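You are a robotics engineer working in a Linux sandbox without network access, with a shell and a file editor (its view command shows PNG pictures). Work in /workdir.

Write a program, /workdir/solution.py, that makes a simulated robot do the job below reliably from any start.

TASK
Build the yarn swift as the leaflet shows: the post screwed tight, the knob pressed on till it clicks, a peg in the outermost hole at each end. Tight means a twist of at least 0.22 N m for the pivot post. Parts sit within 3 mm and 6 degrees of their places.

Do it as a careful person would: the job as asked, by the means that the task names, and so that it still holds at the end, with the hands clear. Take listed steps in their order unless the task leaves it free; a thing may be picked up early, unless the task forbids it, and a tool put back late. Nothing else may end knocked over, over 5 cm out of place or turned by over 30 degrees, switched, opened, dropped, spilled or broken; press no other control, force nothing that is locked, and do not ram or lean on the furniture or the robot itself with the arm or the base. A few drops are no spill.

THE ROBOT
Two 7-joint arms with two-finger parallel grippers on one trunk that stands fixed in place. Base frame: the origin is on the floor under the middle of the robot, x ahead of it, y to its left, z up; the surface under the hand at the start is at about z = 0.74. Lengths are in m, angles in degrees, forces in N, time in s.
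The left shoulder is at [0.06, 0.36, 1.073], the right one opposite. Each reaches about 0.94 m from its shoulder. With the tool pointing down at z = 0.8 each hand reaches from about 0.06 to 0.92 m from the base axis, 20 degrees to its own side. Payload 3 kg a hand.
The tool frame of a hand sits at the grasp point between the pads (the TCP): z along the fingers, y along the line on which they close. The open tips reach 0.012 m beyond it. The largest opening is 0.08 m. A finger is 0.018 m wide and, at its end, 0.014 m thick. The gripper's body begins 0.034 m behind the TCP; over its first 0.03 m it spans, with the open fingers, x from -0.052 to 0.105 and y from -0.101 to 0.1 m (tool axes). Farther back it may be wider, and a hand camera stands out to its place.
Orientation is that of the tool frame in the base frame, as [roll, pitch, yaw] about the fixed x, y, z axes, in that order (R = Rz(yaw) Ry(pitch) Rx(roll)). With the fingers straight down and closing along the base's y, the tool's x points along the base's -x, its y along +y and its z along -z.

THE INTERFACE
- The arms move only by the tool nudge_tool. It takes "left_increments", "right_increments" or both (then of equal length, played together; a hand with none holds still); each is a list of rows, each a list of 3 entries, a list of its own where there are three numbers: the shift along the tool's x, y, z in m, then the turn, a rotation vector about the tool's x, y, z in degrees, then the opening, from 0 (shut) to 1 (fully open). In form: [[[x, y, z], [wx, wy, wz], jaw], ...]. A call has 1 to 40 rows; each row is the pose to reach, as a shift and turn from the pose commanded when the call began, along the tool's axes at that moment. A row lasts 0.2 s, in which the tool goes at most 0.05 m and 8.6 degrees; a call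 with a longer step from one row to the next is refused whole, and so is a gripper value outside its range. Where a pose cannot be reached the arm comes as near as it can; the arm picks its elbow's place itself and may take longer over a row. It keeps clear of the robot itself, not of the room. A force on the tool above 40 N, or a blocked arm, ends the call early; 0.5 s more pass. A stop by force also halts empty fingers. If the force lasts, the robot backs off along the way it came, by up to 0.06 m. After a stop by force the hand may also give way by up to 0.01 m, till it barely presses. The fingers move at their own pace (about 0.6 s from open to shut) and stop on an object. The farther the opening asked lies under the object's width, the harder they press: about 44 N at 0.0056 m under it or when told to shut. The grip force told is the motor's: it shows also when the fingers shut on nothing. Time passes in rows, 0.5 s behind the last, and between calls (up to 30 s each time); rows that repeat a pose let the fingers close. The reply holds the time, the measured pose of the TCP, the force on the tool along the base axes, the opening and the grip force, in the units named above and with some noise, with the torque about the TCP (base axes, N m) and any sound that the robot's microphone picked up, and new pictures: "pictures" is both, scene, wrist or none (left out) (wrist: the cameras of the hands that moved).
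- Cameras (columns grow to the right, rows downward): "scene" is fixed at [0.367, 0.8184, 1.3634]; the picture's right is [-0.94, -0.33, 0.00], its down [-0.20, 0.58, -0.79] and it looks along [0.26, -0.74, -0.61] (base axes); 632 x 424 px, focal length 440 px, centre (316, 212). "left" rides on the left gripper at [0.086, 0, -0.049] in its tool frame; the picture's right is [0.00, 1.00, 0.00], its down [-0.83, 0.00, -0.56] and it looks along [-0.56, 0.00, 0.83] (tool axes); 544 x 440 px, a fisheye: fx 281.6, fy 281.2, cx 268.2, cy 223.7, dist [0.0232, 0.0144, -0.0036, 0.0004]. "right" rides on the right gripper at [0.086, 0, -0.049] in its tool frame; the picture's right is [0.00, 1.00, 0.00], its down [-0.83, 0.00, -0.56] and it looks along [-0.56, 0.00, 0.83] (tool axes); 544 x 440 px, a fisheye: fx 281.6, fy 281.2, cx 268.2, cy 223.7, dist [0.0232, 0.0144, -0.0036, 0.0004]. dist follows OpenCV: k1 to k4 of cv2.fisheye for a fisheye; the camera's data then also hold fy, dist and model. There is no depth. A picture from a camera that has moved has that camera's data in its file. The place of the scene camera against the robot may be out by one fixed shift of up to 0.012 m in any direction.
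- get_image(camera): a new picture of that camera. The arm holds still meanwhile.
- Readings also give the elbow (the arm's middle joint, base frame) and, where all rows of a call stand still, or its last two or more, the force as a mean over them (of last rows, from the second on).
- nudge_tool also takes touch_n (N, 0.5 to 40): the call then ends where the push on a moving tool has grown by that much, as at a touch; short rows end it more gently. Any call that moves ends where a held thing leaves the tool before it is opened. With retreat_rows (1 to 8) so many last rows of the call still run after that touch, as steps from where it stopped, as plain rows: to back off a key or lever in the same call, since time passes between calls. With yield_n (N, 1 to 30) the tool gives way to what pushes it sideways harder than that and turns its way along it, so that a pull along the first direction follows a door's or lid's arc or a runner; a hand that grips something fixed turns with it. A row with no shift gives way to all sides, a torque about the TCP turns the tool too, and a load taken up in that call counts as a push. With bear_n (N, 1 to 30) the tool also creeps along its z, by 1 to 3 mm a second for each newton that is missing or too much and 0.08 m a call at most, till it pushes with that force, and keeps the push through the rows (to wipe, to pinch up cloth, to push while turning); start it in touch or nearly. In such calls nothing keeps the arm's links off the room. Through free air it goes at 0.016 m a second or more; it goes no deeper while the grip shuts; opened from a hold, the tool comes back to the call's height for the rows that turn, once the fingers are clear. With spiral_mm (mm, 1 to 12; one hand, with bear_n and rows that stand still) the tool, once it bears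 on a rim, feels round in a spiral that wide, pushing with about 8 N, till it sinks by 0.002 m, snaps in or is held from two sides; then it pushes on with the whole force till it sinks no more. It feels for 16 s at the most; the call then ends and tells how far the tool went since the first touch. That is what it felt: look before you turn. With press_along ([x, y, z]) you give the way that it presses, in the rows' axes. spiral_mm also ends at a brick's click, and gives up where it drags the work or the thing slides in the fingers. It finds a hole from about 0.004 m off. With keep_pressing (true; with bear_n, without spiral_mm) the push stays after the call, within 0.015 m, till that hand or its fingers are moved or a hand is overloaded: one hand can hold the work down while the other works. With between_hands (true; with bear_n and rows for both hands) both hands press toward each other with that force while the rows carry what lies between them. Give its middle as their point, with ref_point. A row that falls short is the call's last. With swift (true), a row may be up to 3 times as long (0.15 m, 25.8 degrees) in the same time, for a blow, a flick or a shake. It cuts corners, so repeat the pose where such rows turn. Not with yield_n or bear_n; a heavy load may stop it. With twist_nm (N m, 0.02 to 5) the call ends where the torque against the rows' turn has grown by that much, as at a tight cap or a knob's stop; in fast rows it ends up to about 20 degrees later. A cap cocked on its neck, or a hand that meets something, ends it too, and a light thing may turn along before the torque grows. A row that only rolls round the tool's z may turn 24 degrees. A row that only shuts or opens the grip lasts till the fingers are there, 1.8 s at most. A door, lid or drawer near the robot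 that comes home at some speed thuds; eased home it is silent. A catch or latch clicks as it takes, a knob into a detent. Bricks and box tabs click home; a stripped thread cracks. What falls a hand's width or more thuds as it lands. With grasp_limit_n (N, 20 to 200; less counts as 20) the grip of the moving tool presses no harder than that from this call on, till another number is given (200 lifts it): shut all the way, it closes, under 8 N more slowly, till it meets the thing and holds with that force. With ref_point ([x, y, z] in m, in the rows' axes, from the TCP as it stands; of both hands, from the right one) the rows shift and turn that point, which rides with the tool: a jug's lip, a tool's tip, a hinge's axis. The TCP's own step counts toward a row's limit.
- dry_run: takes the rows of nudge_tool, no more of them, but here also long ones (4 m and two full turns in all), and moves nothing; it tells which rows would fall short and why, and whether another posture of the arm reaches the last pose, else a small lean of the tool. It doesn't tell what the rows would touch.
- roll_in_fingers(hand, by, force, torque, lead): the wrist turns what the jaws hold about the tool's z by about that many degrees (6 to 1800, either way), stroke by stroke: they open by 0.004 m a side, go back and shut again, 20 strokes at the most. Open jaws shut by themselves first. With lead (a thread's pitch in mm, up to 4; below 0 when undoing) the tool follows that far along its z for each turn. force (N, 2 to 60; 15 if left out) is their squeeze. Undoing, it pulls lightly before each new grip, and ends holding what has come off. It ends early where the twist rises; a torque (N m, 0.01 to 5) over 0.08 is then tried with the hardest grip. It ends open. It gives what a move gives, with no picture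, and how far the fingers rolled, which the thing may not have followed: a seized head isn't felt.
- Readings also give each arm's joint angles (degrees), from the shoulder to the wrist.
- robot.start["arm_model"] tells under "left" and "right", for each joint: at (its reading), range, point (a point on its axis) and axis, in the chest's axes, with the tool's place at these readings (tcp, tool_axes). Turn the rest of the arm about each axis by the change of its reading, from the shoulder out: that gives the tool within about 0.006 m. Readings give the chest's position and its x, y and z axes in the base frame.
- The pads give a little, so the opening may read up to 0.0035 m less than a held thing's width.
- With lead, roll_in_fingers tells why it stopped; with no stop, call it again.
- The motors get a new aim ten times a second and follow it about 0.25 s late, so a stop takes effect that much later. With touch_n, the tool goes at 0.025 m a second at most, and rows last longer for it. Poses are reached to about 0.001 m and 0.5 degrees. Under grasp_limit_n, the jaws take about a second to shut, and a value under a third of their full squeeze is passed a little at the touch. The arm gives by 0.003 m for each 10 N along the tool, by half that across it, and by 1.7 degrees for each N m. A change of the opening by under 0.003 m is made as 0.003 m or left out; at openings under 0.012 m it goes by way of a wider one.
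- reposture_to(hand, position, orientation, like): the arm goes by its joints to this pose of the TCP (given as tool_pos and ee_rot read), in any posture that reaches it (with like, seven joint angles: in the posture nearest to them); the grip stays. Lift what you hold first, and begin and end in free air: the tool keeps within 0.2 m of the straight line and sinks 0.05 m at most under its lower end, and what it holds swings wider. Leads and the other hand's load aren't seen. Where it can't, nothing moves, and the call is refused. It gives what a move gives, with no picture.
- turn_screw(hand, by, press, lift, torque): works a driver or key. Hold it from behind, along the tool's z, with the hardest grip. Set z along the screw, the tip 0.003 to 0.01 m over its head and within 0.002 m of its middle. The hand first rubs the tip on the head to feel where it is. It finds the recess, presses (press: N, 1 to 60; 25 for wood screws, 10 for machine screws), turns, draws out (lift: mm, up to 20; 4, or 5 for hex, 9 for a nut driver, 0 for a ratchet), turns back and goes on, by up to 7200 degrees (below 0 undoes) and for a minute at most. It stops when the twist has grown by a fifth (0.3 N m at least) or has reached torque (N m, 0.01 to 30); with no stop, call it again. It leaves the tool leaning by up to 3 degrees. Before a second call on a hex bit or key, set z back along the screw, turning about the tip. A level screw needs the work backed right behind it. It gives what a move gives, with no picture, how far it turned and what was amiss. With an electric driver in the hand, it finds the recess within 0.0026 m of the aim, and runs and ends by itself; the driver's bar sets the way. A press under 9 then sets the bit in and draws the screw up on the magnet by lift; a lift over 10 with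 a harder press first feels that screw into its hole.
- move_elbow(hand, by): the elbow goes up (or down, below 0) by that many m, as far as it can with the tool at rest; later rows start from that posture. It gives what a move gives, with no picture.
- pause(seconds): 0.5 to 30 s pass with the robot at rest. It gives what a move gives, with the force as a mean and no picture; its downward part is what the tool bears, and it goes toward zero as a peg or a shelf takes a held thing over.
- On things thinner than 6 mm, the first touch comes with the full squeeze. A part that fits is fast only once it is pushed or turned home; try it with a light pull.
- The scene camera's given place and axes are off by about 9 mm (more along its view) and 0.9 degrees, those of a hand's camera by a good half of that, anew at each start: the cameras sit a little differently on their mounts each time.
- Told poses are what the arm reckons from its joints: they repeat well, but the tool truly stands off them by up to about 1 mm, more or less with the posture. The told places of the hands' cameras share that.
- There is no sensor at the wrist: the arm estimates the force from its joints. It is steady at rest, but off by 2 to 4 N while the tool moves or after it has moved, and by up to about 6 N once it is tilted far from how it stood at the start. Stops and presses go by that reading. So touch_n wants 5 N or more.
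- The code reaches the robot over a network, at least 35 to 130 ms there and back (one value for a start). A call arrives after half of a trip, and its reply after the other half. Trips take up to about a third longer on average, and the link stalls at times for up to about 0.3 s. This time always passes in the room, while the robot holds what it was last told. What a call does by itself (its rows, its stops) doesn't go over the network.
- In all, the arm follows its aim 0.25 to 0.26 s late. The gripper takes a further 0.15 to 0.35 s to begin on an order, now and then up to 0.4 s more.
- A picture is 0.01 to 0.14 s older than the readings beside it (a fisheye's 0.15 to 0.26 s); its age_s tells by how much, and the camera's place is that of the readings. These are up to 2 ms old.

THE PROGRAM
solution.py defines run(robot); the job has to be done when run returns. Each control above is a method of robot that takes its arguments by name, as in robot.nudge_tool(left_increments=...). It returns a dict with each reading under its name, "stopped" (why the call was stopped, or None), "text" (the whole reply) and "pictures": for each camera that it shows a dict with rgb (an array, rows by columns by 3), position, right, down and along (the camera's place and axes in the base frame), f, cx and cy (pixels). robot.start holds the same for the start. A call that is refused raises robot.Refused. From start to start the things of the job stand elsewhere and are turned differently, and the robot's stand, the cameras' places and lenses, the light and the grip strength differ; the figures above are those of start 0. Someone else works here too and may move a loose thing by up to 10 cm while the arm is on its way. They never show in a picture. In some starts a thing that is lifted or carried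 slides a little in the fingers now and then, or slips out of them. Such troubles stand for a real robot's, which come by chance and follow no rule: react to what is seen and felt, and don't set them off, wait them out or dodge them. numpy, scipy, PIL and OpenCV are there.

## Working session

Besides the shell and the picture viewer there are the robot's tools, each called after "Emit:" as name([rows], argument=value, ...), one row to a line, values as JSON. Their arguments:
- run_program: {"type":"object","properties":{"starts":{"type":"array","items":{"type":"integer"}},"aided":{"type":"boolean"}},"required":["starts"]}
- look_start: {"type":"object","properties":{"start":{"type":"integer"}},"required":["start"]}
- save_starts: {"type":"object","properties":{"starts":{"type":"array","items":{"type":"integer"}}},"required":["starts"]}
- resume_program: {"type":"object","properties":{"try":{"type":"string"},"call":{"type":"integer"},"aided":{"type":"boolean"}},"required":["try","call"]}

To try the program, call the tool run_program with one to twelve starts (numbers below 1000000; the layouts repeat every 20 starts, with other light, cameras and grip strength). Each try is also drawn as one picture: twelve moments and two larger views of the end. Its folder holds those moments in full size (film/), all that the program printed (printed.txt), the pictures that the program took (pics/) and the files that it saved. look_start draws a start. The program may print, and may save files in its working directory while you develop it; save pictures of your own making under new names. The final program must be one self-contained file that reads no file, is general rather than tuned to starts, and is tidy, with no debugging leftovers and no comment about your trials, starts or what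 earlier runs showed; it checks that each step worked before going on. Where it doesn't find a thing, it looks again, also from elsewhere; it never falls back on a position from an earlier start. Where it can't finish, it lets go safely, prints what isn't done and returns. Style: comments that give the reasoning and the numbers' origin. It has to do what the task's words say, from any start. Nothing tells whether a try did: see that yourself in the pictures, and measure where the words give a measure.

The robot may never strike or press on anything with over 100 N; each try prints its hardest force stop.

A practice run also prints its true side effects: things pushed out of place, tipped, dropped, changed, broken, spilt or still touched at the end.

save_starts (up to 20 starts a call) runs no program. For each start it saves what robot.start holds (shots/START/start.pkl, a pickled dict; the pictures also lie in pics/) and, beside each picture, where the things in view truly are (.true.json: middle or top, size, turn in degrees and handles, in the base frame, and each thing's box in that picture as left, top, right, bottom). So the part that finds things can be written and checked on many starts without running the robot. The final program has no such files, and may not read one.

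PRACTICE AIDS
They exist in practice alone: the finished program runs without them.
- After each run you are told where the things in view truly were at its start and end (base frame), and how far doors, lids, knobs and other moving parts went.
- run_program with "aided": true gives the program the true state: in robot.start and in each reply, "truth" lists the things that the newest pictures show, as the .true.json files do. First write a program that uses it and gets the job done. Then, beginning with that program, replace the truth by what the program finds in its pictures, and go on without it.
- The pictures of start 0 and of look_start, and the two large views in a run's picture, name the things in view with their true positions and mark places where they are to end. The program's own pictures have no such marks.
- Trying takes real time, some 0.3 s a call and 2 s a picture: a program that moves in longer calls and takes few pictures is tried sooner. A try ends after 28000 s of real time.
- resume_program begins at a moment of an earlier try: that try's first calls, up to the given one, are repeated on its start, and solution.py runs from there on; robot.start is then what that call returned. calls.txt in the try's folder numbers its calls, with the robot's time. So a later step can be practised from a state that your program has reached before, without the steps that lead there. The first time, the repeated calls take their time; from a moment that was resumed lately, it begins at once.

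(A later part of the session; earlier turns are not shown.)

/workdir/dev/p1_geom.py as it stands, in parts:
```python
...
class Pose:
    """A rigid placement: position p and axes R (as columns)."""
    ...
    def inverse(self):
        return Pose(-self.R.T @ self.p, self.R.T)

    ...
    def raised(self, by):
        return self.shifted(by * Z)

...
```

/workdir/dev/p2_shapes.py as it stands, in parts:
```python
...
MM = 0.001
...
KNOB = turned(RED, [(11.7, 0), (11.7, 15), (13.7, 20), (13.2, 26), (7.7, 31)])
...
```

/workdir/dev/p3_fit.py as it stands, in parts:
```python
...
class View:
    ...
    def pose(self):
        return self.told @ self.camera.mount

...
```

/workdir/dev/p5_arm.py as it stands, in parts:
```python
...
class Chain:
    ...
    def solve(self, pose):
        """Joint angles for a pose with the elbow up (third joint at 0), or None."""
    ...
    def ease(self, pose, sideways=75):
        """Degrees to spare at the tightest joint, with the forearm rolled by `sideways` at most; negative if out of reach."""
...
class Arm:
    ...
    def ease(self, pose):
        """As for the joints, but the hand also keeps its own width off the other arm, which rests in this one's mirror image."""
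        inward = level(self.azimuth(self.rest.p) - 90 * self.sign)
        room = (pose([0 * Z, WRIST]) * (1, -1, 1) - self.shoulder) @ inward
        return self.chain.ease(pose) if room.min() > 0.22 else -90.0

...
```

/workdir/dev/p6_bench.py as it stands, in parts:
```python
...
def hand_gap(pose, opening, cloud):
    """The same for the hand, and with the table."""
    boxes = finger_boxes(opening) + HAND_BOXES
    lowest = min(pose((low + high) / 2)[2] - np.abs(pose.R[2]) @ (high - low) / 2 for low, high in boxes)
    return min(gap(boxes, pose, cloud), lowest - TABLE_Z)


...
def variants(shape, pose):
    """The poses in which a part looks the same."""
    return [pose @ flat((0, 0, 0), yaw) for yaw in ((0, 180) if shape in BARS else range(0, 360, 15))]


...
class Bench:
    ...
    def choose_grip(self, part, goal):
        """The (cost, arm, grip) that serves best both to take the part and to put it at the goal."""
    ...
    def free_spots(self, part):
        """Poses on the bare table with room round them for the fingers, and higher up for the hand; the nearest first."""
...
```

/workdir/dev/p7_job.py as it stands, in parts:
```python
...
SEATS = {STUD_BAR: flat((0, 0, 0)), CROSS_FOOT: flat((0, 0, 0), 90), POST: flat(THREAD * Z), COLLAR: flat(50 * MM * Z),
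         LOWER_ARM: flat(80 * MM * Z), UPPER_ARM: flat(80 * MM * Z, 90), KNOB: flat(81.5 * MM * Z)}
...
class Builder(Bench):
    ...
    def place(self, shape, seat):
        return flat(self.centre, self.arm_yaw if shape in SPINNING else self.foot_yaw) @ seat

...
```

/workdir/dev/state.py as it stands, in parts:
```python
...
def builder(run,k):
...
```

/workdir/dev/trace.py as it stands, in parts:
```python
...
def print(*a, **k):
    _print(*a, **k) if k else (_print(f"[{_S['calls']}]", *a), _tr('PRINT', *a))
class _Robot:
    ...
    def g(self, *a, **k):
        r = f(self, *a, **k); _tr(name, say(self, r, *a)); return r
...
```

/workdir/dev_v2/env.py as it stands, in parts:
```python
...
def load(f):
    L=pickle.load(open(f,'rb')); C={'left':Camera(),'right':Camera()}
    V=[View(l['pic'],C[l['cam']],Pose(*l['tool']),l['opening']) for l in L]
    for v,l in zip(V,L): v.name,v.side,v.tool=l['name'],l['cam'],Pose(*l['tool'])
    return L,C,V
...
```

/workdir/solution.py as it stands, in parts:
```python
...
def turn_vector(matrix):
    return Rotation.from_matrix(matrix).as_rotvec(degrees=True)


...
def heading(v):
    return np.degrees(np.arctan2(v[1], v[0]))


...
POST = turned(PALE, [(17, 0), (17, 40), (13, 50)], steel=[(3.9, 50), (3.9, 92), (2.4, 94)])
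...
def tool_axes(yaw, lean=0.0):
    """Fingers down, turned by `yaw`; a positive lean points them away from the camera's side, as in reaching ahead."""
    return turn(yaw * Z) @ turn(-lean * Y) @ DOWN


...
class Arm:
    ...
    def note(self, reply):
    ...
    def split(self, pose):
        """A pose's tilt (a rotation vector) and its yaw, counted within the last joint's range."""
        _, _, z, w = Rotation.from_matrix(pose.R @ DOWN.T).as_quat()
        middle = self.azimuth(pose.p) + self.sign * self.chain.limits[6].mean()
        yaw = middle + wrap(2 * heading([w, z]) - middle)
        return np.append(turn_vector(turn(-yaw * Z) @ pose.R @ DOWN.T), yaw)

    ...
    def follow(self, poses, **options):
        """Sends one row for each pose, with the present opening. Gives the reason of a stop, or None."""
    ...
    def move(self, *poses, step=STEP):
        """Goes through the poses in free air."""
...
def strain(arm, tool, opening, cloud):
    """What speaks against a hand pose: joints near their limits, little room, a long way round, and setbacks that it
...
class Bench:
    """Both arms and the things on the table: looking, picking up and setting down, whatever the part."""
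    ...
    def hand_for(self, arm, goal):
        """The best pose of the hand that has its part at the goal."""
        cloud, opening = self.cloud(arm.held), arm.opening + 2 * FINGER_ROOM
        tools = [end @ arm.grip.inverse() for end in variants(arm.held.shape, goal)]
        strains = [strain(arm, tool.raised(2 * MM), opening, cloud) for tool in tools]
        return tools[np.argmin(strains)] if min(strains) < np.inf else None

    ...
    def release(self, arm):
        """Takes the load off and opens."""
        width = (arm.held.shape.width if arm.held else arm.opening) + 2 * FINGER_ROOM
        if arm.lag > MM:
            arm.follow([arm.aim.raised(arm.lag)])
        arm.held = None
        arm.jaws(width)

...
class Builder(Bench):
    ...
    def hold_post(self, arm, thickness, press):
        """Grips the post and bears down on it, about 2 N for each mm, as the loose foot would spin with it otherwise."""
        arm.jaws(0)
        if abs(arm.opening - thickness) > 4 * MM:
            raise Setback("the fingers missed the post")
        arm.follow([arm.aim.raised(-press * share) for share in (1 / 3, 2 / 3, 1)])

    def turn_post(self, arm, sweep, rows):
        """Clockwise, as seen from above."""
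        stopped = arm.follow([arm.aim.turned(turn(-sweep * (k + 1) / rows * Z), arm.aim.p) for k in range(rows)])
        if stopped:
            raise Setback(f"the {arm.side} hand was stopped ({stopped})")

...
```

```bash
cd /workdir && cat > dev/t25.py <<'E'
exec(open('/workdir/dev/state.py').read())
r,b,V=builder('028_start72',-1); p=b.knob; p.handled=True
goal=b.place(p.shape,SEATS[KNOB]); c,arm,g=b.choose_grip(p,goal); print(c,arm.side,g.use,g.pose.p*1000,g.pose.R)
arm=b.arms[1]; arm.held=p; arm.opening=.0264
arm.grip=Pose(np.array([-22,0,.2])*MM,np.column_stack([[0,1,0],[0,0,1],[1,0,0]]))
cloud=b.cloud(p)
for i,s in enumerate(b.free_spots(p)):
    if i%60==0:
        tools=[e@arm.grip.inverse() for e in variants(KNOB,s)]; t=min(tools,key=lambda t:t.R[2,2])
        print(i,s.p*1000,t.p*1000,t.R[:,2],t.R[:,0],hand_gap(t.raised(.002),.038,cloud)*1000,arm.ease(t),arm.chain.solve(t))
E
python dev/t25.py
```

```text
7.253012701678856 left 1 [5. 0. 1.] [[-0.2 -0.  -1. ]
 [ 0.  -1.   0. ]
 [-1.   0.   0.2]]
0 [ 544.2 -448.   753.2] [ 566.2 -448.   753.4] [ 0. -0. -1.] [ 1. -0.  0.] 3.433183820160335 19.13844385343873 [  -9.8   30.8    0.   131.9    0.    17.3 -189.9]
60 [ 634.2 -463.   753.2] [ 656.2 -463.   753.4] [ 0. -0. -1.] [ 1. -0.  0.] 3.433183820160335 19.199193281070734 [  -9.8   39.9    0.   112.5    0.    27.6 -189.8]
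120 [ 694.2 -448.   753.2] [ 716.2 -448.   753.4] [ 0. -0. -1.] [ 1. -0.  0.] 3.433183820160335 21.36334091344486 [  -7.6   46.9    0.    98.3    0.    34.8 -187.6]
180 [ 559.2 -583.   753.2] [ 581.2 -583.   753.4] [ 0. -0. -1.] [ 1. -0.  0.] 3.433183820160335 5.836572456512954 [ -23.1   35.8    0.   121.     0.    23.2 -203.2]
240 [ 634.2 -583.   753.2] [ 656.2 -583.   753.4] [ 0. -0. -1.] [ 1. -0.  0.] 3.433183820160335 8.493579284812427 [ -20.5   43.6    0.   104.9    0.    31.5 -200.5]
300 [ 769.2 -493.   753.2] [ 791.2 -493.   753.4] [ 0. -0. -1.] [ 1. -0.  0.] 3.433183820160335 18.693758217222467 [ -10.3   60.1    0.    72.3    0.    47.6 -190.3]
360 [ 844.2 -358.   753.2] [ 866.2 -358.   753.4] [ 0. -0. -1.] [ 1. -0.  0.] 3.433183820160335 -90.0 None
420 [ 874.2 -283.   753.2] [ 896.2 -283.   753.4] [ 0. -0. -1.] [ 1. -0.  0.] 3.433183820160335 -90.0 None
480 [ 874.2 -493.   753.2] [ 896.2 -493.   753.4] [ 0. -0. -1.] [ 1. -0.  0.] 3.433183820160335 -90.0 None
540 [ 859.2 -613.   753.2] [ 881.2 -613.   753.4] [ 0. -0. -1.] [ 1. -0.  0.] 3.433183820160335 -90.0 None
```

```bash
cd /workdir && ls runs/028_start72; cat dev/p[0-9]_*.py | diff - solution.py | head -20; cat >> dev/t25.py <<'E'
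        print(b.hand_for(arm,s), strain(arm,t.raised(.002),.038,cloud))
E
python dev/t25.py | head -12; grep -n "knob" runs/028_start7[0148]/trace.txt runs/028_start60/trace.txt | grep "choose_grip\|grasp" | cut -c1-200
```

```text
calls.txt
film
film.png
log.pkl
pics
printed.txt
solution.py
trace.txt
1651a1652,1736
> 
> 
> # ---- dev tracing (not part of the final program)
> import pickle, time, traceback, inspect as _insp
> np.set_printoptions(precision=1, suppress=True, linewidth=200)
> _tf = open('trace.txt', 'w'); _S = dict(t=0, calls=0, views=[], fits=[], truth=None)
> _NAMES = {id(v): k for k, v in list(globals().items()) if isinstance(v, Shape)}
> def _tr(*a): print(f"[{_S['calls']} t{_S['t']:.0f} c{time.process_time():.0f}]", *a, file=_tf, flush=True)
> def _ps(p): return f"{p.p*1000} y{heading(p.R[:,0]):.1f} up{np.degrees(p.R[:2,2])}" if p else 'None'
> _print = print
> def print(*a, **k):
>     _print(*a, **k) if k else (_print(f"[{_S['calls']}]", *a), _tr('PRINT', *a))
> class _Robot:
>     def __init__(s, r): s.r = r; s.start = r.start; s.Refused = r.Refused
>     def __getattr__(s, n):
>         def call(**k):
>             rep = getattr(s.r, n)(**k); _S['calls'] += 1; _S['t'] = rep.get('t') or _S['t']
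>             if n == 'get_image': _S['truth'] = rep.get('truth'); _S['pic'] = rep['pictures'][k['camera']]
>             else:
7.253012701678856 left 1 [5. 0. 1.] [[-0.2 -0.  -1. ]
 [ 0.  -1.   0. ]
 [-1.   0.   0.2]]
0 [ 544.2 -448.   753.2] [ 566.2 -448.   753.4] [ 0. -0. -1.] [ 1. -0.  0.] 3.433183820160335 19.13844385343873 [  -9.8   30.8    0.   131.9    0.    17.3 -189.9]
<__main__.Pose object at 0x7f55bd21e4b0> 1.5400897079037992
60 [ 634.2 -463.   753.2] [ 656.2 -463.   753.4] [ 0. -0. -1.] [ 1. -0.  0.] 3.433183820160335 19.199193281070734 [  -9.8   39.9    0.   112.5    0.    27.6 -189.8]
<__main__.Pose object at 0x7f55bd21e7b0> 1.540089707903799
120 [ 694.2 -448.   753.2] [ 716.2 -448.   753.4] [ 0. -0. -1.] [ 1. -0.  0.] 3.433183820160335 21.36334091344486 [  -7.6   46.9    0.    98.3    0.    34.8 -187.6]
<__main__.Pose object at 0x7f55bd295df0> 1.540089707903799
180 [ 559.2 -583.   753.2] [ 581.2 -583.   753.4] [ 0. -0. -1.] [ 1. -0.  0.] 3.433183820160335 5.836572456512954 [ -23.1   35.8    0.   121.     0.    23.2 -203.2]
<__main__.Pose object at 0x7f55bd3f4e90> 4.580929522901182
240 [ 634.2 -583.   753.2] [ 656.2 -583.   753.4] [ 0. -0. -1.] [ 1. -0.  0.] 3.433183820160335 8.493579284812427 [ -20.5   43.6    0.   104.9    0.    31.5 -200.5]
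runs/028_start70/trace.txt:227:[323 t666 c93] choose_grip knob cost 0.1 right [ 0.  0. 22.] y165.0 up[0. 0.] use 0
runs/028_start70/trace.txt:232:[329 t684 c93] grasp knob at [ 532.8 -244.   766.4] y170.9 up[-0.  -0.3] opening 26.5 grip [ 0.2  0.1 22. ] y165.1 up[ 0.  -0.3] j [ -4.1  27.5  14.3 136.8 -22.9  17.9  
runs/028_start70/trace.txt:263:[352 t724 c101] choose_grip knob cost 0.0 right [ 0.  0. 22.] y-150.0 up[0. 0.] use 0
runs/028_start70/trace.txt:267:[357 t742 c101] grasp knob at [ 519.2 -239.   766.7] y-150.0 up[ 0.1 -0. ] opening 26.1 grip [ 0.1  0.  22. ] y-150.0 up[-0.1 -0.1] j [-10.8  27.6  20.3 138.5 -31.8  17.
runs/028_start71/trace.txt:222:[321 t691 c93] choose_grip knob cost 0.0 right [ 0.  0. 22.] y180.0 up[0. 0.] use 0
runs/028_start71/trace.txt:227:[327 t709 c94] grasp knob at [ 456.6 -216.6  767.2] y-176.0 up[-0.   0.2] opening 26.3 grip [ 0.5 -0.1 22.4] y179.9 up[0.  0.2] j [-11.6  23.8  23.3 147.3 -40.5  13.8  4
runs/028_start71/trace.txt:260:[354 t766 c101] choose_grip knob cost 4.3 left [-3.  -0.4  1. ] y-172.9 up[56.9  7.1] use 1
runs/028_start71/trace.txt:265:[360 t784 c101] grasp knob at [ 462.6 -207.9  759. ] y85.9 up[ -0.9 -12.2] opening 21.8 grip [0.8 0.  3.7] y-90.9 up[-57.3  -0.2] j [ 38.4  50.5  16.3  96.9  -8.5  25.4 
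runs/028_start71/trace.txt:269:[367 t812 c105] grasp knob at [ 520.4   -0.8 1085.6] y-90.1 up[-0.2  0.2] opening 26.5 grip [ 0.1 -0.1 29.3] y-0.3 up[-0.4  0.2] j [-17.5  10.3  58.5 109.1  -9.4  65.8 -
runs/028_start74/trace.txt:242:[338 t692 c97] choose_grip knob cost 0.1 right [ 0.  0. 22.] y180.0 up[0. 0.] use 0
runs/028_start74/trace.txt:247:[344 t709 c97] grasp knob at [ 465.4 -233.3  767.1] y178.3 up[-0.1  0.1] opening 26.2 grip [-0.2 -0.  22.3] y180.0 up[0.1 0.1] j [-10.3  23.5  20.4 147.1 -36.3  13.3  45
runs/028_start74/trace.txt:281:[371 t764 c105] choose_grip knob cost 2.0 right [0. 0. 1.] y171.4 up[56.7 -8.5] use 1
runs/028_start74/trace.txt:285:[377 t774 c105] grasp knob at [ 468.4 -214.9  759.2] y-86.3 up[-0.5  7.1] opening 21.7 grip [1.5 0.  2.5] y90.7 up[-57.3  -0. ] j [ -9.1  25.8  21.6 147.7 -16.4   7.6 -6
runs/028_start74/trace.txt:289:[384 t799 c108] grasp knob at [ 519.3    2.2 1086.9] y90.0 up[ -0.1 -14.7] opening 26.2 grip [ 6.3  0.  27.5] y-15.5 up[-14.7  -0.1] j [ 19.9   1.   15.1 117.5  14.8  53
runs/028_start78/trace.txt:207:[293 t613 c93] choose_grip knob cost 0.6 right [ 0.  0. 22.] y180.0 up[0. 0.] use 0
runs/028_start78/trace.txt:212:[299 t630 c93] grasp knob at [ 421.7 -271.9  766.3] y179.9 up[ 0.1 -0.2] opening 26.3 grip [ 0.3  0.1 22.6] y179.9 up[-0.1 -0.2] j [-16.5  19.9  19.6 154.8 -47.6   9.2  
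runs/028_start78/trace.txt:245:[332 t695 c102] choose_grip knob cost 1.7 right [-3.   0.3  1. ] y173.6 up[56.9 -6.4] use 1
runs/028_start78/trace.txt:249:[338 t706 c102] grasp knob at [ 425.  -284.5  760.5] y-76.7 up[-1.5  5.7] opening 22.3 grip [ 0.4 -0.   3.3] y90.4 up[-57.3   0.2] j [  -4.1   19.3   14.9  157.4   13.  
runs/028_start78/trace.txt:253:[346 t732 c104] grasp knob at [ 519.7    2.8 1086.3] y89.9 up[ -0.1 -14.8] opening 26.3 grip [ 7.1  0.  26.8] y0.1 up[-14.9  -0. ] j [ 33.    1.    1.8 117.6  15.3  53.9
runs/028_start60/trace.txt:315:[422 t913 c131] choose_grip knob cost 0.0 right [ 0.  0. 22.] y180.0 up[0. 0.] use 0
runs/028_start60/trace.txt:320:[428 t934 c132] grasp knob at [ 500.2 -246.1  766.5] y-177.9 up[0.1 0. ] opening 26.4 grip [ 0.4 -0.  22.3] y179.9 up[-0.1  0. ] j [ -6.   25.   15.6 142.7 -26.8  14.6  
runs/028_start60/trace.txt:354:[458 t994 c139] choose_grip knob cost 3.7 right [-3.   0.2  1. ] y175.5 up[57.1 -4.5] use 1
runs/028_start60/trace.txt:358:[463 t1005 c139] grasp knob at [ 510.6 -242.7  759.2] y-44.9 up[-7.3  7.4] opening 21.6 grip [1.4 0.  3.7] y92.5 up[-57.3   0. ] j [   1.4   26.8   11.   137.7   10.    
runs/028_start60/trace.txt:362:[470 t1031 c142] grasp knob at [ 520.8    1.4 1084.8] y90.1 up[ -0.1 -14.8] opening 26.4 grip [ 6.1 -0.1 26.5] y0.3 up[-14.8   0.2] j [ 18.9   1.4  16.2 117.4  14.8  53.
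```

```bash
cd /workdir && for x in 74:229 76:363 77:430; do s=${x%:*}; c=${x#*:}; echo == $s; grep -v "^     " runs/028_start$s/trace.txt | grep -B7 -A3 "fell short" | cut -c1-200; sed -n "$((c-1)),$((c+1))p" runs/028_start$s/calls.txt | cut -c1-300; done; grep -B8 -A2 "missed the collar" runs/028_start69/trace.txt | cut -c1-200; python - <<'E'
import pickle
s=pickle.load(open('/workdir/shots/0/start.pkl','rb'))
print(s['arm_model']['right']['range'],s['arm_model']['left']['range'])
E
```

```text
== 74
[218 t477 c80] choose_grip collar cost 0.3 right [ 0.  0. 15.] y-150.0 up[0. 0.] use 0
[219 t483 c80] hop left [ 539.9  620.5 1059.4] j [ 66.8 -24.7 -88.  118.4 -27.5  65.5  -8.8]
[221 t491 c80] hop right [ 473.5 -172.9  821.3] j [-94.3 -26.8 125.4 142.6  48.1  29.8 -37.3]
[222 t491 c80] fit#25 pick<_pick_drop [43] True COLLAR [ 473.7 -173.3  744.9] y-2.0 up[-0.2 -0.1] 0.96
[224 t496 c80] reach_down err [ 0.5  0.3 -0.2]
[225 t498 c81] grasp collar at [ 474.4 -172.9  759.8] y-152.3 up[ 0.1 -0. ] opening 31.1 grip [ 0.9  0.  14.9] y-150.3 up[-0.1 -0.1] j [-104.2  -36.   138.1  138.2   61.4   26.4  -46.6]
[227 t506 c81] hop right [ 540.3 -619.7 1060.4] j [-70.    0.4  41.8 119.9  -0.7  59.7 -27.8]
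[229 t513 c82] PRINT putting on the collar: the right hand did not get to its place (it fell short)
[232 t519 c82] hop right [475.3  13.3 778.3] j [ -2.8  42.9  42.2 120.4 -50.5  36.   45.3]
[239 t526 c82] sink short 1.5 lag 1.5 err [0.5 0.2] [475.4  13.2 754.4] y-150.1 up[0.1 0.2] j [ -0.4  45.5  39.3 119.  -52.7  34.4  46.8] F [-2.   0.   2.7]
[243 t535 c82] hop right [ 540.3 -620.4 1060.1] j [-110.6   43.1   96.6  116.9  -44.8   74.6    2.5]
228 507.6 s reposture_to
229 512.8 s nudge_tool
230 513.8 s nudge_tool
== 76
[350 t739 c98] check_grip opening 26.2 grip [11.1  0.6 26.3] y0.4 up[-23.   -0.4]
[350 t739 c98] fit#50 track_arms<track [70] True POST [563.6  57.7 762.3] y76.5 up[ 0.1 -0.1] 1.00 0.13 0.92 0.97
[356 t746 c99] sink short 1.5 lag 1.5 err [-0.2  0. ] [563.3  57.3 873.6] y-178.1 up[23.2  0.4] j [ 34.3  20.2  -5.4 129.3 -46.   13.9  74.7] F [ 0.  -0.6  3.1]
[360 t750 c99] fit#51 track_arms<track [71] True POST [563.3  57.4 762.4] y76.5 up[ 0.1 -0.1] 1.00 0.13 0.98 0.98
[360 t750 c99] fit#52 sits<g [71] 0.98 KNOB [563.4  57.8 844.6] y76.5 up[-0.5  0.2] 0.98
[360 t750 c99] sits knob True goal [563.5  57.4 844.5] y76.5 up[0. 0.]
[361 t755 c100] hop left [ 539.4  620.2 1061.2] j [  9.2   0.2 -37.7 119.9   0.2  59.8 -28.7]
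[363 t762 c100] PRINT pressing the knob on: the right hand did not get to its place (it fell short)
[365 t769 c100] hop right [ 542.4 -619.9 1061.4] j [-30.3   0.6   2.  119.3  -0.1  60.1 -28.3]
[366 t773 c100] hop left [ 721.3   59.9 1059.2] j [ 29.2  43.7 -13.2  54.9  17.5  91.1  43.1]
[368 t776 c100] hop left [ 451.3  220.1 1060.3] j [ 34.6 -17.8 -17.1 137.3   3.4  68.4  42.4]
362 757.2 s reposture_to
363 762.2 s nudge_tool
364 764.0 s nudge_tool
== 77
[413 t915 c141] PRINT putting in a peg: dropped on purpose
[415 t922 c141] hop right [ 540.1 -619.8 1060.5] j [-135.4   -1.1  106.7  119.8    1.3   59.9  -29.6]
[417 t930 c141] hop left [ 720.6   59.7 1059.5] j [21.7 42.7  0.5 55.9  8.4 89.6 46.1]
[420 t937 c142] hop left [ 450.2  220.4 1060.3] j [ 18.1 -17.1  -1.6 137.3   8.1  69.   37.9]
[423 t944 c142] hop left [ 720.   420.3 1060. ] j [  2.6  29.6 -12.1  77.1   9.3  85.6  14.6]
[426 t951 c142] hop left [ 458.7  559.2 1060.2] j [ -5.  -10.3 -20.5 129.1  -3.7  72.7   1.9]
[428 t953 c142] hop left [ 539.5  619.7 1060.1] j [ -5.1   0.2 -23.3 120.1  -0.1  59.6 -28.4]
[430 t961 c142] PRINT putting in a peg: the right hand did not get to its place (it fell short)
[431 t966 c142] hop right [ 539.9 -619.9 1061.2] j [-114.7    8.3   88.5  119.4   -9.6   60.8  -21.2]
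[433 t973 c142] hop left [ 720.3   59.8 1059.9] j [ 23.6  50.3   2.1  41.6  -1.7 100.1   0.2]
[435 t976 c142] hop left [ 450.1  220.7 1059.6] j [ 19.  -15.3   1.1 135.1  -0.9  72.   -4.8]
429 956.9 s reposture_to
430 961.4 s nudge_tool
431 965.5 s nudge_tool
[212 t477 c85] fit#23 post_rise<g [41, 42] 0.98 STUD_BAR [476.6 104.2 762.6] y77.3 up[0.2 0.1] 0.97 0.99
[212 t477 c85] fit#24 post_rise<g [41, 42] 1.0 POST [476.2 103.9 762.9] y77.3 up[0.  0.2] 1.00
[212 t477 c85] post_rise 0.33
[212 t477 c87] choose_grip collar cost 0.1 right [ 0.  0. 15.] y165.0 up[0. 0.] use 0
[213 t484 c87] hop left [ 539.2  620.  1060.3] j [ -2.6   0.1 -25.9 120.1   0.1  59.6 -28.5]
[215 t490 c87] hop right [ 417.9 -183.1  820.2] j [-20.4  11.7  41.2 154.8 -26.2  18.1  61.3]
[216 t490 c87] fit#25 pick<_pick_drop [43] True COLLAR [ 418.2 -183.2  744.9] y-0.9 up[-0.1 -0.1] 0.92
[218 t495 c87] reach_down err [-0.1 -0.1  0.2]
[220 t498 c87] PRINT putting on the collar: the fingers missed the collar
[222 t504 c87] hop right [ 540.6 -620.  1059.2] j [-32.5   0.5   4.2 119.6  -0.1  59.9 -28.4]
[223 t509 c87] hop left [ 719.1   60.1 1060.4] j [22.9 42.5 -1.7 55.9 10.  90.1 45.9]
[[-164.0, 164.0], [-99.0, 99.0], [-164.0, 164.0], [6.0, 174.0], [-164.0, 164.0], [-33.0, 179.0], [-209.0, 119.0]] [[-164.0, 164.0], [-99.0, 99.0], [-164.0, 164.0], [6.0, 174.0], [-164.0, 164.0], [-33.0, 179.0], [-209.0, 119.0]]
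```

```bash
cd /workdir && cat > dev/e12.py <<'E'

np.set_printoptions(precision=1, suppress=True, linewidth=200)
def run(robot):
    b=Bench(robot,[]); L,R=b.arms
    def say(t,a,rep=None):
        m=a.aim.inverse()@a.pose
        print(t,a.side,a.pose.p*1000,'j',a.joints,'miss',m.p*1000,turn_vector(m.R), [l for l in rep['text'].split('\n') if not l.startswith(('left_','right_','chest','left j','right j'))] if rep else '')
    def mv(a,p,yaw=0,lean=0):
        try: a.move(Pose(p,tool_axes(yaw,lean)))
        except Setback as e: print(e, (a.pose.p-p)*1000)
        say('mv',a)
    def rp(a,pose=None):
        pose=pose or a.aim
        rep=a.note(robot.reposture_to(hand=a.side,position=pose.p.tolist(),orientation=Rotation.from_matrix(pose.R).as_euler('xyz',degrees=True).tolist(),like=a.chain.solve(pose).tolist()))
        say('reposture',a,rep); a.aim=a.pose
    def el(a,by=.3):
        rep=a.note(robot.move_elbow(hand=a.side,by=by)); say('elbow',a,rep); a.aim=a.pose
    mv(L,L.rest.p); mv(R,R.rest.p)
    def drift():
        for p in (.72,-.06,1.06),(.45,-.22,1.06),(.445,-.128,.95),(.6,.1,.95),(.45,-.22,.95): mv(R,p)
        mv(R,R.rest.p)
    drift(); rp(R); mv(R,R.rest.p); drift(); drift(); rp(R); mv(R,R.rest.p); mv(R,(.6,0,1.0)); el(R); mv(R,(.6,0,1.0)); drift(); drift(); el(R); mv(R,(.45,-.2,.95)); el(R); mv(R,(.45,-.2,.95))
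    drift(); drift(); mv(R,(.7,-.5,1.06)); rp(R); mv(R,(.7,-.5,1.06)); drift(); drift(); mv(R,(.7,-.5,1.06)); el(R); mv(R,(.7,-.5,1.06))
E
cat dev/p[1-6]_*.py dev/e12.py > solution.py
```

```text
(no output)
```

Emit:
run_program(starts=[77], aided=true)

```text
start 77: the program ran to its end; ended at 173 s after 73 calls; force stops 0; side effects: none; picture: runs/029_start77/film.png
truly, at the start (base frame, m): studded foot bar middle [0.733, -0.009, 0.758], turned -118.0 degrees; cross foot middle [0.636, 0.162, 0.759], turned 91.0 degrees; bearing collar middle [0.49, -0.211, 0.751], turned -93.0 degrees; notched arm middle [0.821, 0.5, 0.758], turned 134.0 degrees; notched arm middle [0.785, 0.342, 0.762], turned -14.0 degrees; yarn peg middle [0.64, -0.21, 0.803], turned -93.0 degrees; yarn peg middle [0.638, -0.255, 0.803], turned -93.0 degrees; yarn peg middle [0.636, -0.3, 0.803], turned -93.0 degrees; yarn peg middle [0.634, -0.345, 0.803], turned -93.0 degrees; pivot post middle [0.549, -0.334, 0.792], turned -93.0 degrees; axle knob middle [0.487, -0.271, 0.76], turned -93.0 degrees; blue peg tray middle [0.557, -0.274, 0.751], turned -93.0 degrees; blue arm tray middle [0.784, 0.338, 0.746], turned -104.0 degrees
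truly, at the end (base frame, m): studded foot bar middle [0.733, -0.009, 0.758], turned -118.0 degrees; cross foot middle [0.636, 0.162, 0.759], turned 91.0 degrees; bearing collar middle [0.49, -0.211, 0.751], turned -93.0 degrees; notched arm middle [0.821, 0.5, 0.758], turned 134.0 degrees; notched arm middle [0.785, 0.342, 0.762], turned -14.0 degrees; yarn peg middle [0.64, -0.21, 0.803], turned -93.0 degrees; yarn peg middle [0.638, -0.255, 0.803], turned -93.0 degrees; yarn peg middle [0.636, -0.3, 0.803], turned -93.0 degrees; yarn peg middle [0.634, -0.345, 0.803], turned -93.0 degrees; pivot post middle [0.549, -0.334, 0.792], turned -93.0 degrees; axle knob middle [0.487, -0.271, 0.76], turned -93.0 degrees; blue peg tray middle [0.557, -0.274, 0.751], turned -93.0 degrees
.1 35.2  0.5 85.6 -0.3 59.2 40.6] miss [-0.1  0.1 -0.4] [-0. -0.  0.] 
mv right [ 449.8 -220.   950.2] j [ 26.4 -11.8  -6.8 151.8  -2.1  39.9  21.3] miss [ 0.1  0.  -0.1] [-0. -0.  0.] 
mv right [ 539.8 -620.9 1059.6] j [  8.4   0.5 -37.  119.7   0.4  59.9 -28.8] miss [ 0.1 -0.6  0.3] [-0.   0.1  0. ] 
mv right [ 700.6 -499.9 1059.7] j [ 14.4  22.1 -31.4  93.8  12.2  67.5 -19.8] miss [-0.4  0.1  0.2] [-0. -0.  0.] 
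reposture right [ 700.1 -500.  1060.2] j [-12.2  19.1  -0.1  94.4  -0.1  66.2 -12.3] miss [ 0.1 -0.  -0.3] [ 0.2 -0.2  0. ] ['t: 135.9']
mv right [ 700.1 -500.  1059.9] j [-12.3  19.3  -0.1  94.1   0.4  66.7 -12.6] miss [-0.1 -0.   0.1] [-0.2  0.  -0. ] 
mv right [ 720.3  -59.9 1059.8] j [17.2 34.4 10.4 71.2 -5.9 75.  27.4] miss [-0.2  0.1  0.1] [-0.1  0.1  0.1] 
mv right [ 450.1 -220.  1061.1] j [ 11.1 -22.7   8.1 143.7   3.8  58.9  16.7] miss [-0.1  0.  -0.8] [-0.1 -0.   0.1] 
mv right [ 444.4 -127.5  950.5] j [ 14.7  -6.2  16.5 145.4   3.   40.7  29. ] miss [ 0.4  0.4 -0.3] [-0.1  0.1  0. ] 
mv right [599.4 100.  949.7] j [ 26.9  36.4  17.2  85.6 -11.5  59.8  46.8] miss [ 0.4 -0.   0.2] [-0.1  0.1  0.1] 
mv right [ 449.5 -220.6  950.3] j [  8.7 -12.   11.3 151.8   3.9  40.   16.8] miss [ 0.3 -0.4 -0.2] [-0.1  0.1  0.1] 
mv right [ 540.9 -620.1 1060.7] j [-11.8   0.4 -16.6 119.6   0.1  60.  -28.6] miss [-0.6 -0.1 -0.5] [ 0.1 -0.  -0.1] 
mv right [ 720.   -59.6 1060.2] j [19.7 34.2  6.8 71.2 -4.1 74.9 26.3] miss [-0.   0.3 -0.1] [ 0.1 -0.  -0.1] 
mv right [ 450.1 -219.8 1060.2] j [ 14.6 -22.5   4.9 143.8   2.1  58.7  18. ] miss [-0.1  0.1 -0.1] [ 0.1 -0.1 -0.1] 
mv right [ 444.8 -127.8  950.6] j [ 18.4  -6.1  12.9 145.4   1.9  40.6  29.6] miss [ 0.1  0.1 -0.4] [ 0.1 -0.  -0.1] 
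mv right [600.1  99.6 949.5] j [29.1 36.1 14.3 85.5 -9.8 59.7 45.7] miss [-0.1 -0.3  0.4] [ 0.1 -0.  -0.1] 
mv right [ 449.9 -219.9  950. ] j [ 11.9 -11.7   8.2 151.9   2.5  39.8  17.9] miss [ 0.1  0.1 -0. ] [ 0.1 -0.1 -0.1] 
mv right [ 539.1 -620.5 1058.6] j [ -8.8   0.4 -19.9 120.    0.3  59.7 -28.6] miss [ 0.6 -0.4  1. ] [-0.1 -0.   0.1] 
mv right [ 699.5 -500.2 1058.8] j [ -1.7  19.6 -12.4  94.4   4.6  66.5 -15.1] miss [ 0.3 -0.1  0.8] [-0.1 -0.   0.1] 
elbow right [ 699.4 -500.3 1059. ] j [ -1.7  19.5 -12.4  94.4   4.6  66.5 -15. ] miss [ 0.4 -0.2  0.6] [-0.1 -0.1  0.2] ['t: 171.6', 'right hand out of reach, approached as far as the arm can: row 1']
mv right [ 700.4 -499.8 1060.8] j [ -1.7  19.8 -12.4  93.8   4.5  67.1 -15.2] miss [-0.3  0.1 -0.6] [ 0.   0.1 -0.1]
```

```bash
cd /workdir; cut -c1-190 runs/029_start77/printed.txt | head -56
```

```text
mv left [ 539.3  620.3 1060. ] j [-10.7   0.2 -17.8 120.    0.1  59.7 -28.5] miss [ 0.5  0.2 -0. ] [ 0.  -0.1 -0. ] 
mv right [ 539.8 -620.4 1059.6] j [-11.8   0.4 -16.7 119.8   0.1  59.9 -28.6] miss [ 0.1 -0.3  0.3] [-0. -0.  0.] 
mv right [ 720.1  -59.9 1060. ] j [19.7 34.1  6.8 71.3 -4.  74.8 26.4] miss [-0.1  0.1  0. ] [-0. -0.  0.] 
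mv right [ 449.6 -220.5 1060.3] j [ 14.6 -22.7   4.8 143.9   2.2  58.6  18. ] miss [ 0.3 -0.3 -0.2] [-0.  -0.1  0. ] 
mv right [ 444.9 -127.8  949.9] j [ 18.4  -6.   12.9 145.5   2.   40.5  29.6] miss [0.1 0.1 0.1] [-0. -0.  0.] 
mv right [599.9 100.3 949.1] j [29.2 36.1 14.3 85.6 -9.7 59.6 45.7] miss [0.1 0.2 0.6] [ 0.1  0.1 -0. ] 
mv right [ 449.7 -220.3  949.6] j [ 11.9 -11.8   8.1 151.9   2.6  39.7  17.8] miss [ 0.2 -0.2  0.3] [-0. -0.  0.] 
mv right [ 540.5 -620.5 1059.8] j [ -8.8   0.5 -19.7 119.6   0.2  59.9 -28.6] miss [-0.4 -0.4  0.1] [-0.   0.1  0. ] 
reposture right [ 540.5 -620.1 1059.9] j [ -8.7   0.5 -19.7 119.7   0.2  59.9 -28.6] miss [-0.4  0.   0. ] [-0. -0.  0.] ['t: 23.2']
mv right [ 539.4 -620.4 1059.9] j [ -8.8   0.4 -19.8 119.8   0.1  59.8 -28.6] miss [ 0.4 -0.3  0.1] [-0. -0.  0.] 
mv right [ 719.5  -60.1 1059.5] j [21.3 33.9  4.5 71.6 -2.6 74.6 25.7] miss [ 0.3 -0.1  0.3] [-0. -0.  0.] 
mv right [ 450.1 -220.1 1060.1] j [ 16.9 -22.5   2.7 143.9   1.2  58.5  18.8] miss [-0.1 -0.1 -0.1] [-0.  -0.1  0. ] 
mv right [ 444.  -127.8  949.8] j [ 20.8  -6.   10.5 145.5   1.7  40.4  29.9] miss [0.7 0.1 0.1] [-0.   0.  -0.1] 
mv right [600.1  99.8 949.6] j [30.6 35.9 12.4 85.6 -8.4 59.5 45. ] miss [-0.1 -0.1  0.3] [-0. -0.  0.] 
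mv right [ 449.9 -220.1  950.3] j [ 13.9 -11.8   6.  151.8   1.9  39.9  18.3] miss [ 0.1 -0.1 -0.2] [-0. -0.  0.] 
mv right [ 539.6 -620.4 1060. ] j [ -6.8   0.3 -21.7 119.8   0.1  59.9 -28.6] miss [ 0.3 -0.3  0. ] [-0.   0.1  0. ] 
mv right [ 719.8  -59.7 1060.3] j [24.6 33.9 -0.2 71.4  0.1 74.7 24.4] miss [ 0.1  0.2 -0.2] [-0. -0.  0.] 
mv right [ 449.9 -220.  1060.2] j [ 21.3 -22.4  -1.5 143.8  -0.7  58.5  20.3] miss [ 0.1  0.  -0.1] [-0.  -0.1  0. ] 
mv right [ 445.  -128.1  949.8] j [ 25.4  -5.9   5.7 145.4   0.9  40.4  30.4] miss [ 0.  -0.1  0.1] [-0.   0.  -0.1] 
mv right [600.4  99.7 949.9] j [35.3 35.4  6.5 85.6 -4.4 59.2 42.8] miss [-0.3 -0.2  0.1] [-0. -0.  0.] 
mv right [ 450.2 -220.   950.5] j [ 20.2 -11.6  -0.4 151.8  -0.1  39.8  19.8] miss [-0.1  0.  -0.4] [-0. -0.  0.] 
mv right [ 539.3 -620.3 1059.4] j [ -0.8   0.4 -27.7 119.9   0.2  59.8 -28.6] miss [ 0.5 -0.2  0.4] [-0.   0.1  0. ] 
reposture right [ 539.4 -619.9 1059.6] j [ -0.8   0.3 -27.7 120.    0.1  59.8 -28.6] miss [0.4 0.2 0.2] [-0. -0.  0.] ['t: 58.1']
mv right [ 540.2 -620.2 1060.1] j [ -0.8   0.4 -27.7 119.7   0.2  59.9 -28.6] miss [-0.1 -0.1 -0.1] [-0. -0.  0.] 
mv right [ 599.9   -0.1 1000.2] j [ 29.2  21.1   5.1 100.6  -2.2  58.4  35. ] miss [ 0.1 -0.1 -0.1] [-0. -0.  0.] 
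elbow right [ 599.8   -0.1 1000.3] j [ 29.1  21.1   5.1 100.6  -2.2  58.4  35. ] miss [ 0.2 -0.1 -0.2] [-0. -0.  0.] ['t: 64.1', 'right hand out of reach, approached as far as the arm can: r
mv right [600.7   0.3 999.9] j [ 29.1  21.3   5.1 100.3  -2.2  58.5  35. ] miss [-0.5  0.2  0.1] [-0. -0.  0.] 
mv right [ 720.3  -60.2 1060. ] j [22.6 34.   2.6 71.4 -1.5 74.7 25.1] miss [-0.2 -0.1  0. ] [-0. -0.  0.] 
mv right [ 450.  -220.1 1060. ] j [ 21.4 -22.5  -1.6 143.9  -0.7  58.5  20.3] miss [ 0.  -0.1  0. ] [-0.  -0.1  0. ] 
mv right [ 444.9 -127.8  949.8] j [ 25.5  -5.9   5.6 145.4   0.9  40.5  30.4] miss [0.1 0.1 0.1] [-0. -0.  0.] 
mv right [600.1  99.7 950.1] j [33.6 35.5  8.6 85.7 -5.8 59.3 43.6] miss [-0.1 -0.2 -0.1] [-0. -0.  0.] 
mv right [ 449.3 -220.4  950.1] j [ 18.  -11.8   1.8 151.9   0.6  39.8  19.3] miss [ 0.5 -0.3 -0.1] [-0. -0.  0.] 
mv right [ 540.2 -620.1 1060.1] j [ -2.9   0.5 -25.6 119.7   0.2  60.  -28.6] miss [-0.1 -0.1 -0.1] [-0.   0.1  0. ] 
mv right [ 720.   -60.  1059.4] j [27.2 34.1 -4.  71.3  2.3 74.7 23.3] miss [-0.   0.   0.4] [ 0.1  0.1 -0. ] 
mv right [ 450.  -219.9 1059.4] j [ 24.9 -22.5  -4.9 143.9  -2.2  58.5  21.5] miss [0.  0.1 0.4] [-0.  -0.1  0. ] 
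mv right [ 444.7 -128.1  950.2] j [ 29.2  -6.    1.9 145.5   0.3  40.5  30.9] miss [ 0.2 -0.1 -0.1] [-0. -0.  0.] 
mv right [600.2 100.3 950. ] j [37.8 35.3  3.3 85.6 -2.2 59.2 41.6] miss [-0.1  0.2  0. ] [-0. -0.  0.] 
mv right [ 449.8 -220.   949.9] j [ 23.5 -11.7  -3.8 151.9  -1.2  39.8  20.6] miss [0.1 0.  0.1] [-0. -0.  0.] 
mv right [ 540.1 -620.1 1059.9] j [  2.4   0.4 -30.9 119.8   0.3  59.9 -28.7] miss [-0.1 -0.1  0.1] [-0.   0.1  0. ] 
elbow right [ 540.1 -619.9 1060.1] j [  2.4   0.4 -30.9 119.8   0.2  59.9 -28.6] miss [-0.1  0.1 -0.1] [-0. -0.  0.] ['t: 96.1', 'right hand out of reach, approached as far as the arm can: r
mv right [ 449.6 -200.   949.9] j [ 25.1 -10.5  -2.8 150.6  -0.9  39.9  22.9] miss [0.3 0.  0.1] [-0. -0.  0.] 
elbow right [ 449.8 -200.3  950. ] j [ 25.1 -10.5  -2.9 150.6  -0.8  39.9  22.9] miss [ 0.1 -0.3 -0. ] [-0. -0.  0.] ['t: 100.1', 'right hand out of reach, approached as far as the arm can: 
mv right [ 450.8 -199.9  950.1] j [ 25.1 -10.3  -2.9 150.4  -0.8  39.9  22.8] miss [-0.6  0.1 -0.1] [-0. -0.  0.] 
mv right [ 719.8  -59.6 1059.7] j [25.1 34.  -0.9 71.4  0.5 74.7 24.2] miss [0.1 0.3 0.2] [-0.   0.1  0. ] 
mv right [ 450.  -220.  1059.2] j [ 25.1 -22.5  -5.  143.9  -2.3  58.4  21.6] miss [0.  0.  0.6] [-0.  -0.1  0. ] 
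mv right [ 445.  -127.5  950.1] j [ 29.4  -5.9   1.8 145.4   0.2  40.5  30.9] miss [ 0.   0.3 -0.1] [-0. -0.  0.] 
mv right [599.9  99.9 950.2] j [36.1 35.3  5.4 85.7 -3.7 59.2 42.4] miss [ 0.1 -0.1 -0.1] [-0.   0.  -0.1] 
mv right [ 449.9 -220.3  950. ] j [ 21.3 -11.6  -1.6 151.8  -0.5  39.7  20.1] miss [ 0.1 -0.2  0. ] [-0. -0.  0.] 
mv right [ 539.4 -620.4 1059.4] j [  3.    0.4 -31.5 119.9   0.2  59.9 -28.7] miss [ 0.4 -0.3  0.4] [-0.   0.1  0. ] 
mv right [ 719.9  -59.8 1060. ] j [30.  34.2 -8.  71.3  4.6 74.9 22.2] miss [ 0.1  0.1 -0. ] [ 0.1  0.1 -0. ] 
mv right [ 450.2 -219.6 1059.5] j [ 30.8 -22.7 -10.4 143.8  -4.7  58.6  23.6] miss [-0.1  0.3  0.4] [-0.  -0.1  0. ] 
mv right [ 444.7 -128.1  950.1] j [ 35.3  -5.9  -4.3 145.5  -0.7  40.5  31.6] miss [ 0.2 -0.1 -0.1] [-0. -0.  0.] 
mv right [600.1 100.1 950.5] j [40.1 35.2  0.5 85.6 -0.3 59.2 40.6] miss [-0.1  0.1 -0.4] [-0. -0.  0.] 
mv right [ 449.8 -220.   950.2] j [ 26.4 -11.8  -6.8 151.8  -2.1  39.9  21.3] miss [ 0.1  0.  -0.1] [-0. -0.  0.] 
mv right [ 539.8 -620.9 1059.6] j [  8.4   0.5 -37.  119.7   0.4  59.9 -28.8] miss [ 0.1 -0.6  0.3] [-0.   0.1  0. ] 
mv right [ 700.6 -499.9 1059.7] j [ 14.4  22.1 -31.4  93.8  12.2  67.5 -19.8] miss [-0.4  0.1  0.2] [-0. -0.  0.] 
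```

```bash
cd /workdir && grep -n -B4 -A1 "wrench" runs/028_start76/trace.txt | cut -c1-200; grep "grasp" runs/028_start76/trace.txt | head -2 | cut -c1-100
```

```text
149-[198 t442 c79] hop right [ 539.9 -620.2 1059.6] j [-114.9   14.8   90.5  119.4  -17.    61.7  -16.3]
150-[200 t450 c79] hop left [567.3  55.9 855.7] j [17.1 45.6  6.8 84.1 21.4 88.1 30.4]
151-[201 t450 c79] fit#21 track_foot<track [40] True STUD_BAR [564.6  57.5 762.9] y77.7 up[0. 0.] 0.88 0.96 0.91
152-[203 t456 c79] reach_down err [ 0.8 -0.2 -0.1]
153:[210 t464 c79] wrench True [565.6  57.4 795.2] y-170.7 up[-40.   -6.7] j [18.3 53.1  6.7 80.  17.8 86.6 26. ] wind [5.3 5.7 8.1]
154-[212 t471 c79] hop left [543.3 120.4 893.3] j [ -4.3  13.3  30.1 138.   28.2  17.7 -72.4]
[54 t150 c66] grasp cross foot at [735.4 261.2 770.6] y-171.7 up[0.9 6. ] opening 35.5 grip [36.5 -0
[76 t184 c68] grasp post at [ 538.5 -343.1  815.5] y-180.0 up[-0.  0.] opening 7.8 grip [ 0.2 -0.  6
```

```bash
cd /workdir && cat > dev/e13.py <<'E'

np.set_printoptions(precision=2, suppress=True, linewidth=200)
def run(robot):
    import pickle
    if 'arm_model' not in robot.start: robot.start['arm_model']=pickle.load(open('/workdir/shots/0/start.pkl','rb'))['arm_model']
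    b=Builder(robot); L,R=b.arms; last={}
    nud=robot.nudge_tool
    class Rb:
        def nudge_tool(s,**k): last['r']=nud(**k); return last['r']
    L.robot=Rb(); L.width=.046
    def truth():
        t=robot.get_image(camera='left')['truth']; t={x['name']:x for x in (t['things'] if isinstance(t,dict) else t)}
        return t['pivot post']['yaw'],t['studded foot bar']['yaw']
    def step(d,pic):
        b.turn_post(L,d,2); w=[L.wind_up]; tz=[last['r']['left_wrist_torque'][2]]
        for _ in range(3): L.follow([L.aim]*2); w.append(L.wind_up); tz.append(last['r']['left_wrist_torque'][2])
        print(f'{heading(L.aim.R[:,1]):.1f} {heading(L.pose.R[:,1]):.1f} w',np.array(w),'tz',np.array(tz),'F',L.force[2],truth() if pic else '',b.sounds)
    print(truth()); b.hold_post(L,POST.width,7*MM); print(last['r']['left_grip_force'])
    step(0,1)
    for k in range(9): step(-2,k%3==2)
    for k in range(24): step(2,k%2)
    b.release(L); print(truth())
    for k in range(4): step(-2,0)
    for k in range(4): step(2,0)
E
cat dev/p[1-7]_*.py dev/e13.py > solution.py
```

```text
(no output)
```

Emit:
resume_program(try="028_start76", call=203, aided=true)

```text
start 76: the program ran to its end; ended at 623 s after 190 calls; force stops 0; side effects: none; picture: runs/030_start76/film.png
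truly, at the start (base frame, m): studded foot bar middle [0.564, 0.057, 0.758], turned -101.0 degrees; cross foot middle [0.7, 0.256, 0.763], turned 9.0 degrees; bearing collar middle [0.451, -0.235, 0.751], turned -80.0 degrees; notched arm middle [0.616, 0.511, 0.758], turned 164.0 degrees; notched arm middle [0.64, 0.374, 0.762], turned -8.0 degrees; yarn peg middle [0.598, -0.202, 0.803], turned -80.0 degrees; yarn peg middle [0.606, -0.246, 0.803], turned -80.0 degrees; yarn peg middle [0.614, -0.29, 0.803], turned -80.0 degrees; yarn peg middle [0.621, -0.335, 0.803], turned -80.0 degrees; pivot post middle [0.536, -0.342, 0.792], turned -80.0 degrees; axle knob middle [0.462, -0.294, 0.76], turned -80.0 degrees; blue peg tray middle [0.531, -0.282, 0.751], turned -80.0 degrees; blue arm tray middle [0.639, 0.37, 0.746], turned -98.0 degrees
truly, at the end (base frame, m): studded foot bar middle [0.562, 0.057, 0.758], turned -105.0 degrees; cross foot middle [0.562, 0.057, 0.752], turned -15.0 degrees; bearing collar middle [0.451, -0.235, 0.751], turned -80.0 degrees; notched arm middle [0.616, 0.511, 0.758], turned 164.0 degrees; notched arm middle [0.64, 0.374, 0.762], turned -8.0 degrees; yarn peg middle [0.598, -0.202, 0.803], turned -80.0 degrees; yarn peg middle [0.606, -0.246, 0.803], turned -80.0 degrees; yarn peg middle [0.614, -0.29, 0.803], turned -80.0 degrees; yarn peg middle [0.621, -0.335, 0.803], turned -80.0 degrees; pivot post middle [0.562, 0.057, 0.81], turned -92.0 degrees; axle knob middle [0.462, -0.294, 0.76], turned -80.0 degrees; blue arm tray middle [0.639, 0.37, 0.746], turned -98.0 degrees; blue peg tray middle [0.531, -0.282, 0.751], turned -80.0 degrees; yarn swift leaflet middle [0.949, -0.003, 0.873], turned -101.0 degrees
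0.22 0.21 0.22] F 19.1 (-57.0, -103.0) []
121.0 121.1 w [0.05 0.05 0.05 0.05] tz [0.32 0.32 0.33 0.32] F 19.4  []
119.0 119.4 w [0.17 0.17 0.21 0.21] tz [0.28 0.27 0.27 0.27] F 17.9 (-61.0, -103.0) []
117.0 117.4 w [0.23 0.27 0.21 0.21] tz [0.27 0.27 0.28 0.27] F 17.1  []
115.0 115.4 w [0.23 0.23 0.23 0.23] tz [0.41 0.41 0.41 0.38] F 17.9 (-65.0, -103.0) []
113.0 113.0 w [-0.01 -0.01 -0.01 -0.01] tz [0.32 0.33 0.33 0.3 ] F 18.0  []
111.0 111.3 w [0.23 0.23 0.23 0.17] tz [0.35 0.34 0.32 0.3 ] F 17.2 (-69.0, -103.0) []
109.0 109.3 w [0.28 0.23 0.17 0.17] tz [0.48 0.3  0.27 0.43] F 19.0  []
107.0 107.5 w [0.4  0.34 0.34 0.3 ] tz [0.45 0.42 0.4  0.44] F 18.0 (-72.0, -103.0) []
105.0 105.3 w [0.4  0.34 0.23 0.17] tz [0.6  0.64 0.49 0.32] F 19.6  []
103.0 103.3 w [0.4  0.34 0.23 0.17] tz [0.58 0.44 0.22 0.26] F 20.2 (-76.0, -103.0) []
101.0 101.5 w [0.58 0.42 0.36 0.3 ] tz [0.61 0.49 0.3  0.47] F 16.5  []
99.0 99.9 w [0.77 0.7  0.64 0.52] tz [0.86 0.72 0.72 0.54] F 17.7 (-79.0, -103.0) []
97.0 97.8 w [0.75 0.64 0.58 0.46] tz [0.96 0.78 0.87 0.52] F 18.9  []
95.0 95.8 w [0.75 0.64 0.52 0.46] tz [0.92 0.86 0.78 0.86] F 19.1 (-83.0, -103.0) []
93.0 94.0 w [0.81 0.75 0.64 0.58] tz [0.93 0.8  0.73 0.52] F 18.7  []
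91.0 91.7 w [0.58 0.52 0.46 0.4 ] tz [0.51 0.54 0.53 0.5 ] F 18.5 (-85.0, -104.0) []
89.0 89.6 w [0.55 0.5  0.44 0.38] tz [0.44 0.6  0.48 0.34] F 18.0  []
87.0 87.9 w [0.87 0.75 0.6  0.54] tz [1.13 0.93 0.84 0.78] F 14.2 (-86.0, -104.0) []
85.0 85.8 w [0.83 0.71 0.6  0.48] tz [1.04 0.84 0.78 0.68] F 13.9  []
83.0 84.2 w [1.01 0.89 0.77 0.71] tz [0.99 0.79 0.7  0.65] F 14.4 (-88.0, -104.0) []
81.0 82.3 w [1.11 0.93 0.81 0.74] tz [1.05 0.88 0.79 0.71] F 14.9  []
79.0 80.1 w [1.03 0.86 0.74 0.62] tz [1.06 0.92 0.8  0.7 ] F 15.0 (-90.0, -105.0) []
77.0 77.8 w [0.71 0.65 0.54 0.48] tz [0.7  0.66 0.61 0.48] F 14.3  []
75.0 76.0 w [0.85 0.73 0.67 0.61] tz [0.93 0.85 0.74 0.7 ] F 15.0 (-91.0, -105.0) []
(-92.0, -105.0)
77.0 77.1 w [0.04 0.04 0.04 0.04] tz [0.14 0.15 0.15 0.14] F 2.5  []
79.0 79.1 w [0.1  0.06 0.06 0.06] tz [0.13 0.14 0.12 0.14] F 1.6  []
81.0 81.1 w [0.08 0.06 0.06 0.06] tz [0.19 0.17 0.18 0.18] F 2.2  []
83.0 82.9 w [-0.06 -0.06 -0.06 -0.06] tz [0.25 0.26 0.25 0.25] F 2.6  []
81.0 81.3 w [0.12 0.18 0.18 0.18] tz [0.22 0.23 0.23 0.22] F 2.5  []
79.0 79.4 w [0.22 0.22 0.22 0.22] tz [0.12 0.15 0.15 0.12] F 2.0  []
77.0 77.3 w [0.16 0.16 0.16 0.16] tz [0.2  0.19 0.2  0.2 ] F 2.3  []
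75.0 75.1 w [0.04 0.04 0.04 0.04] tz [0.29 0.29 0.3  0.3 ] F 2.2  []
```

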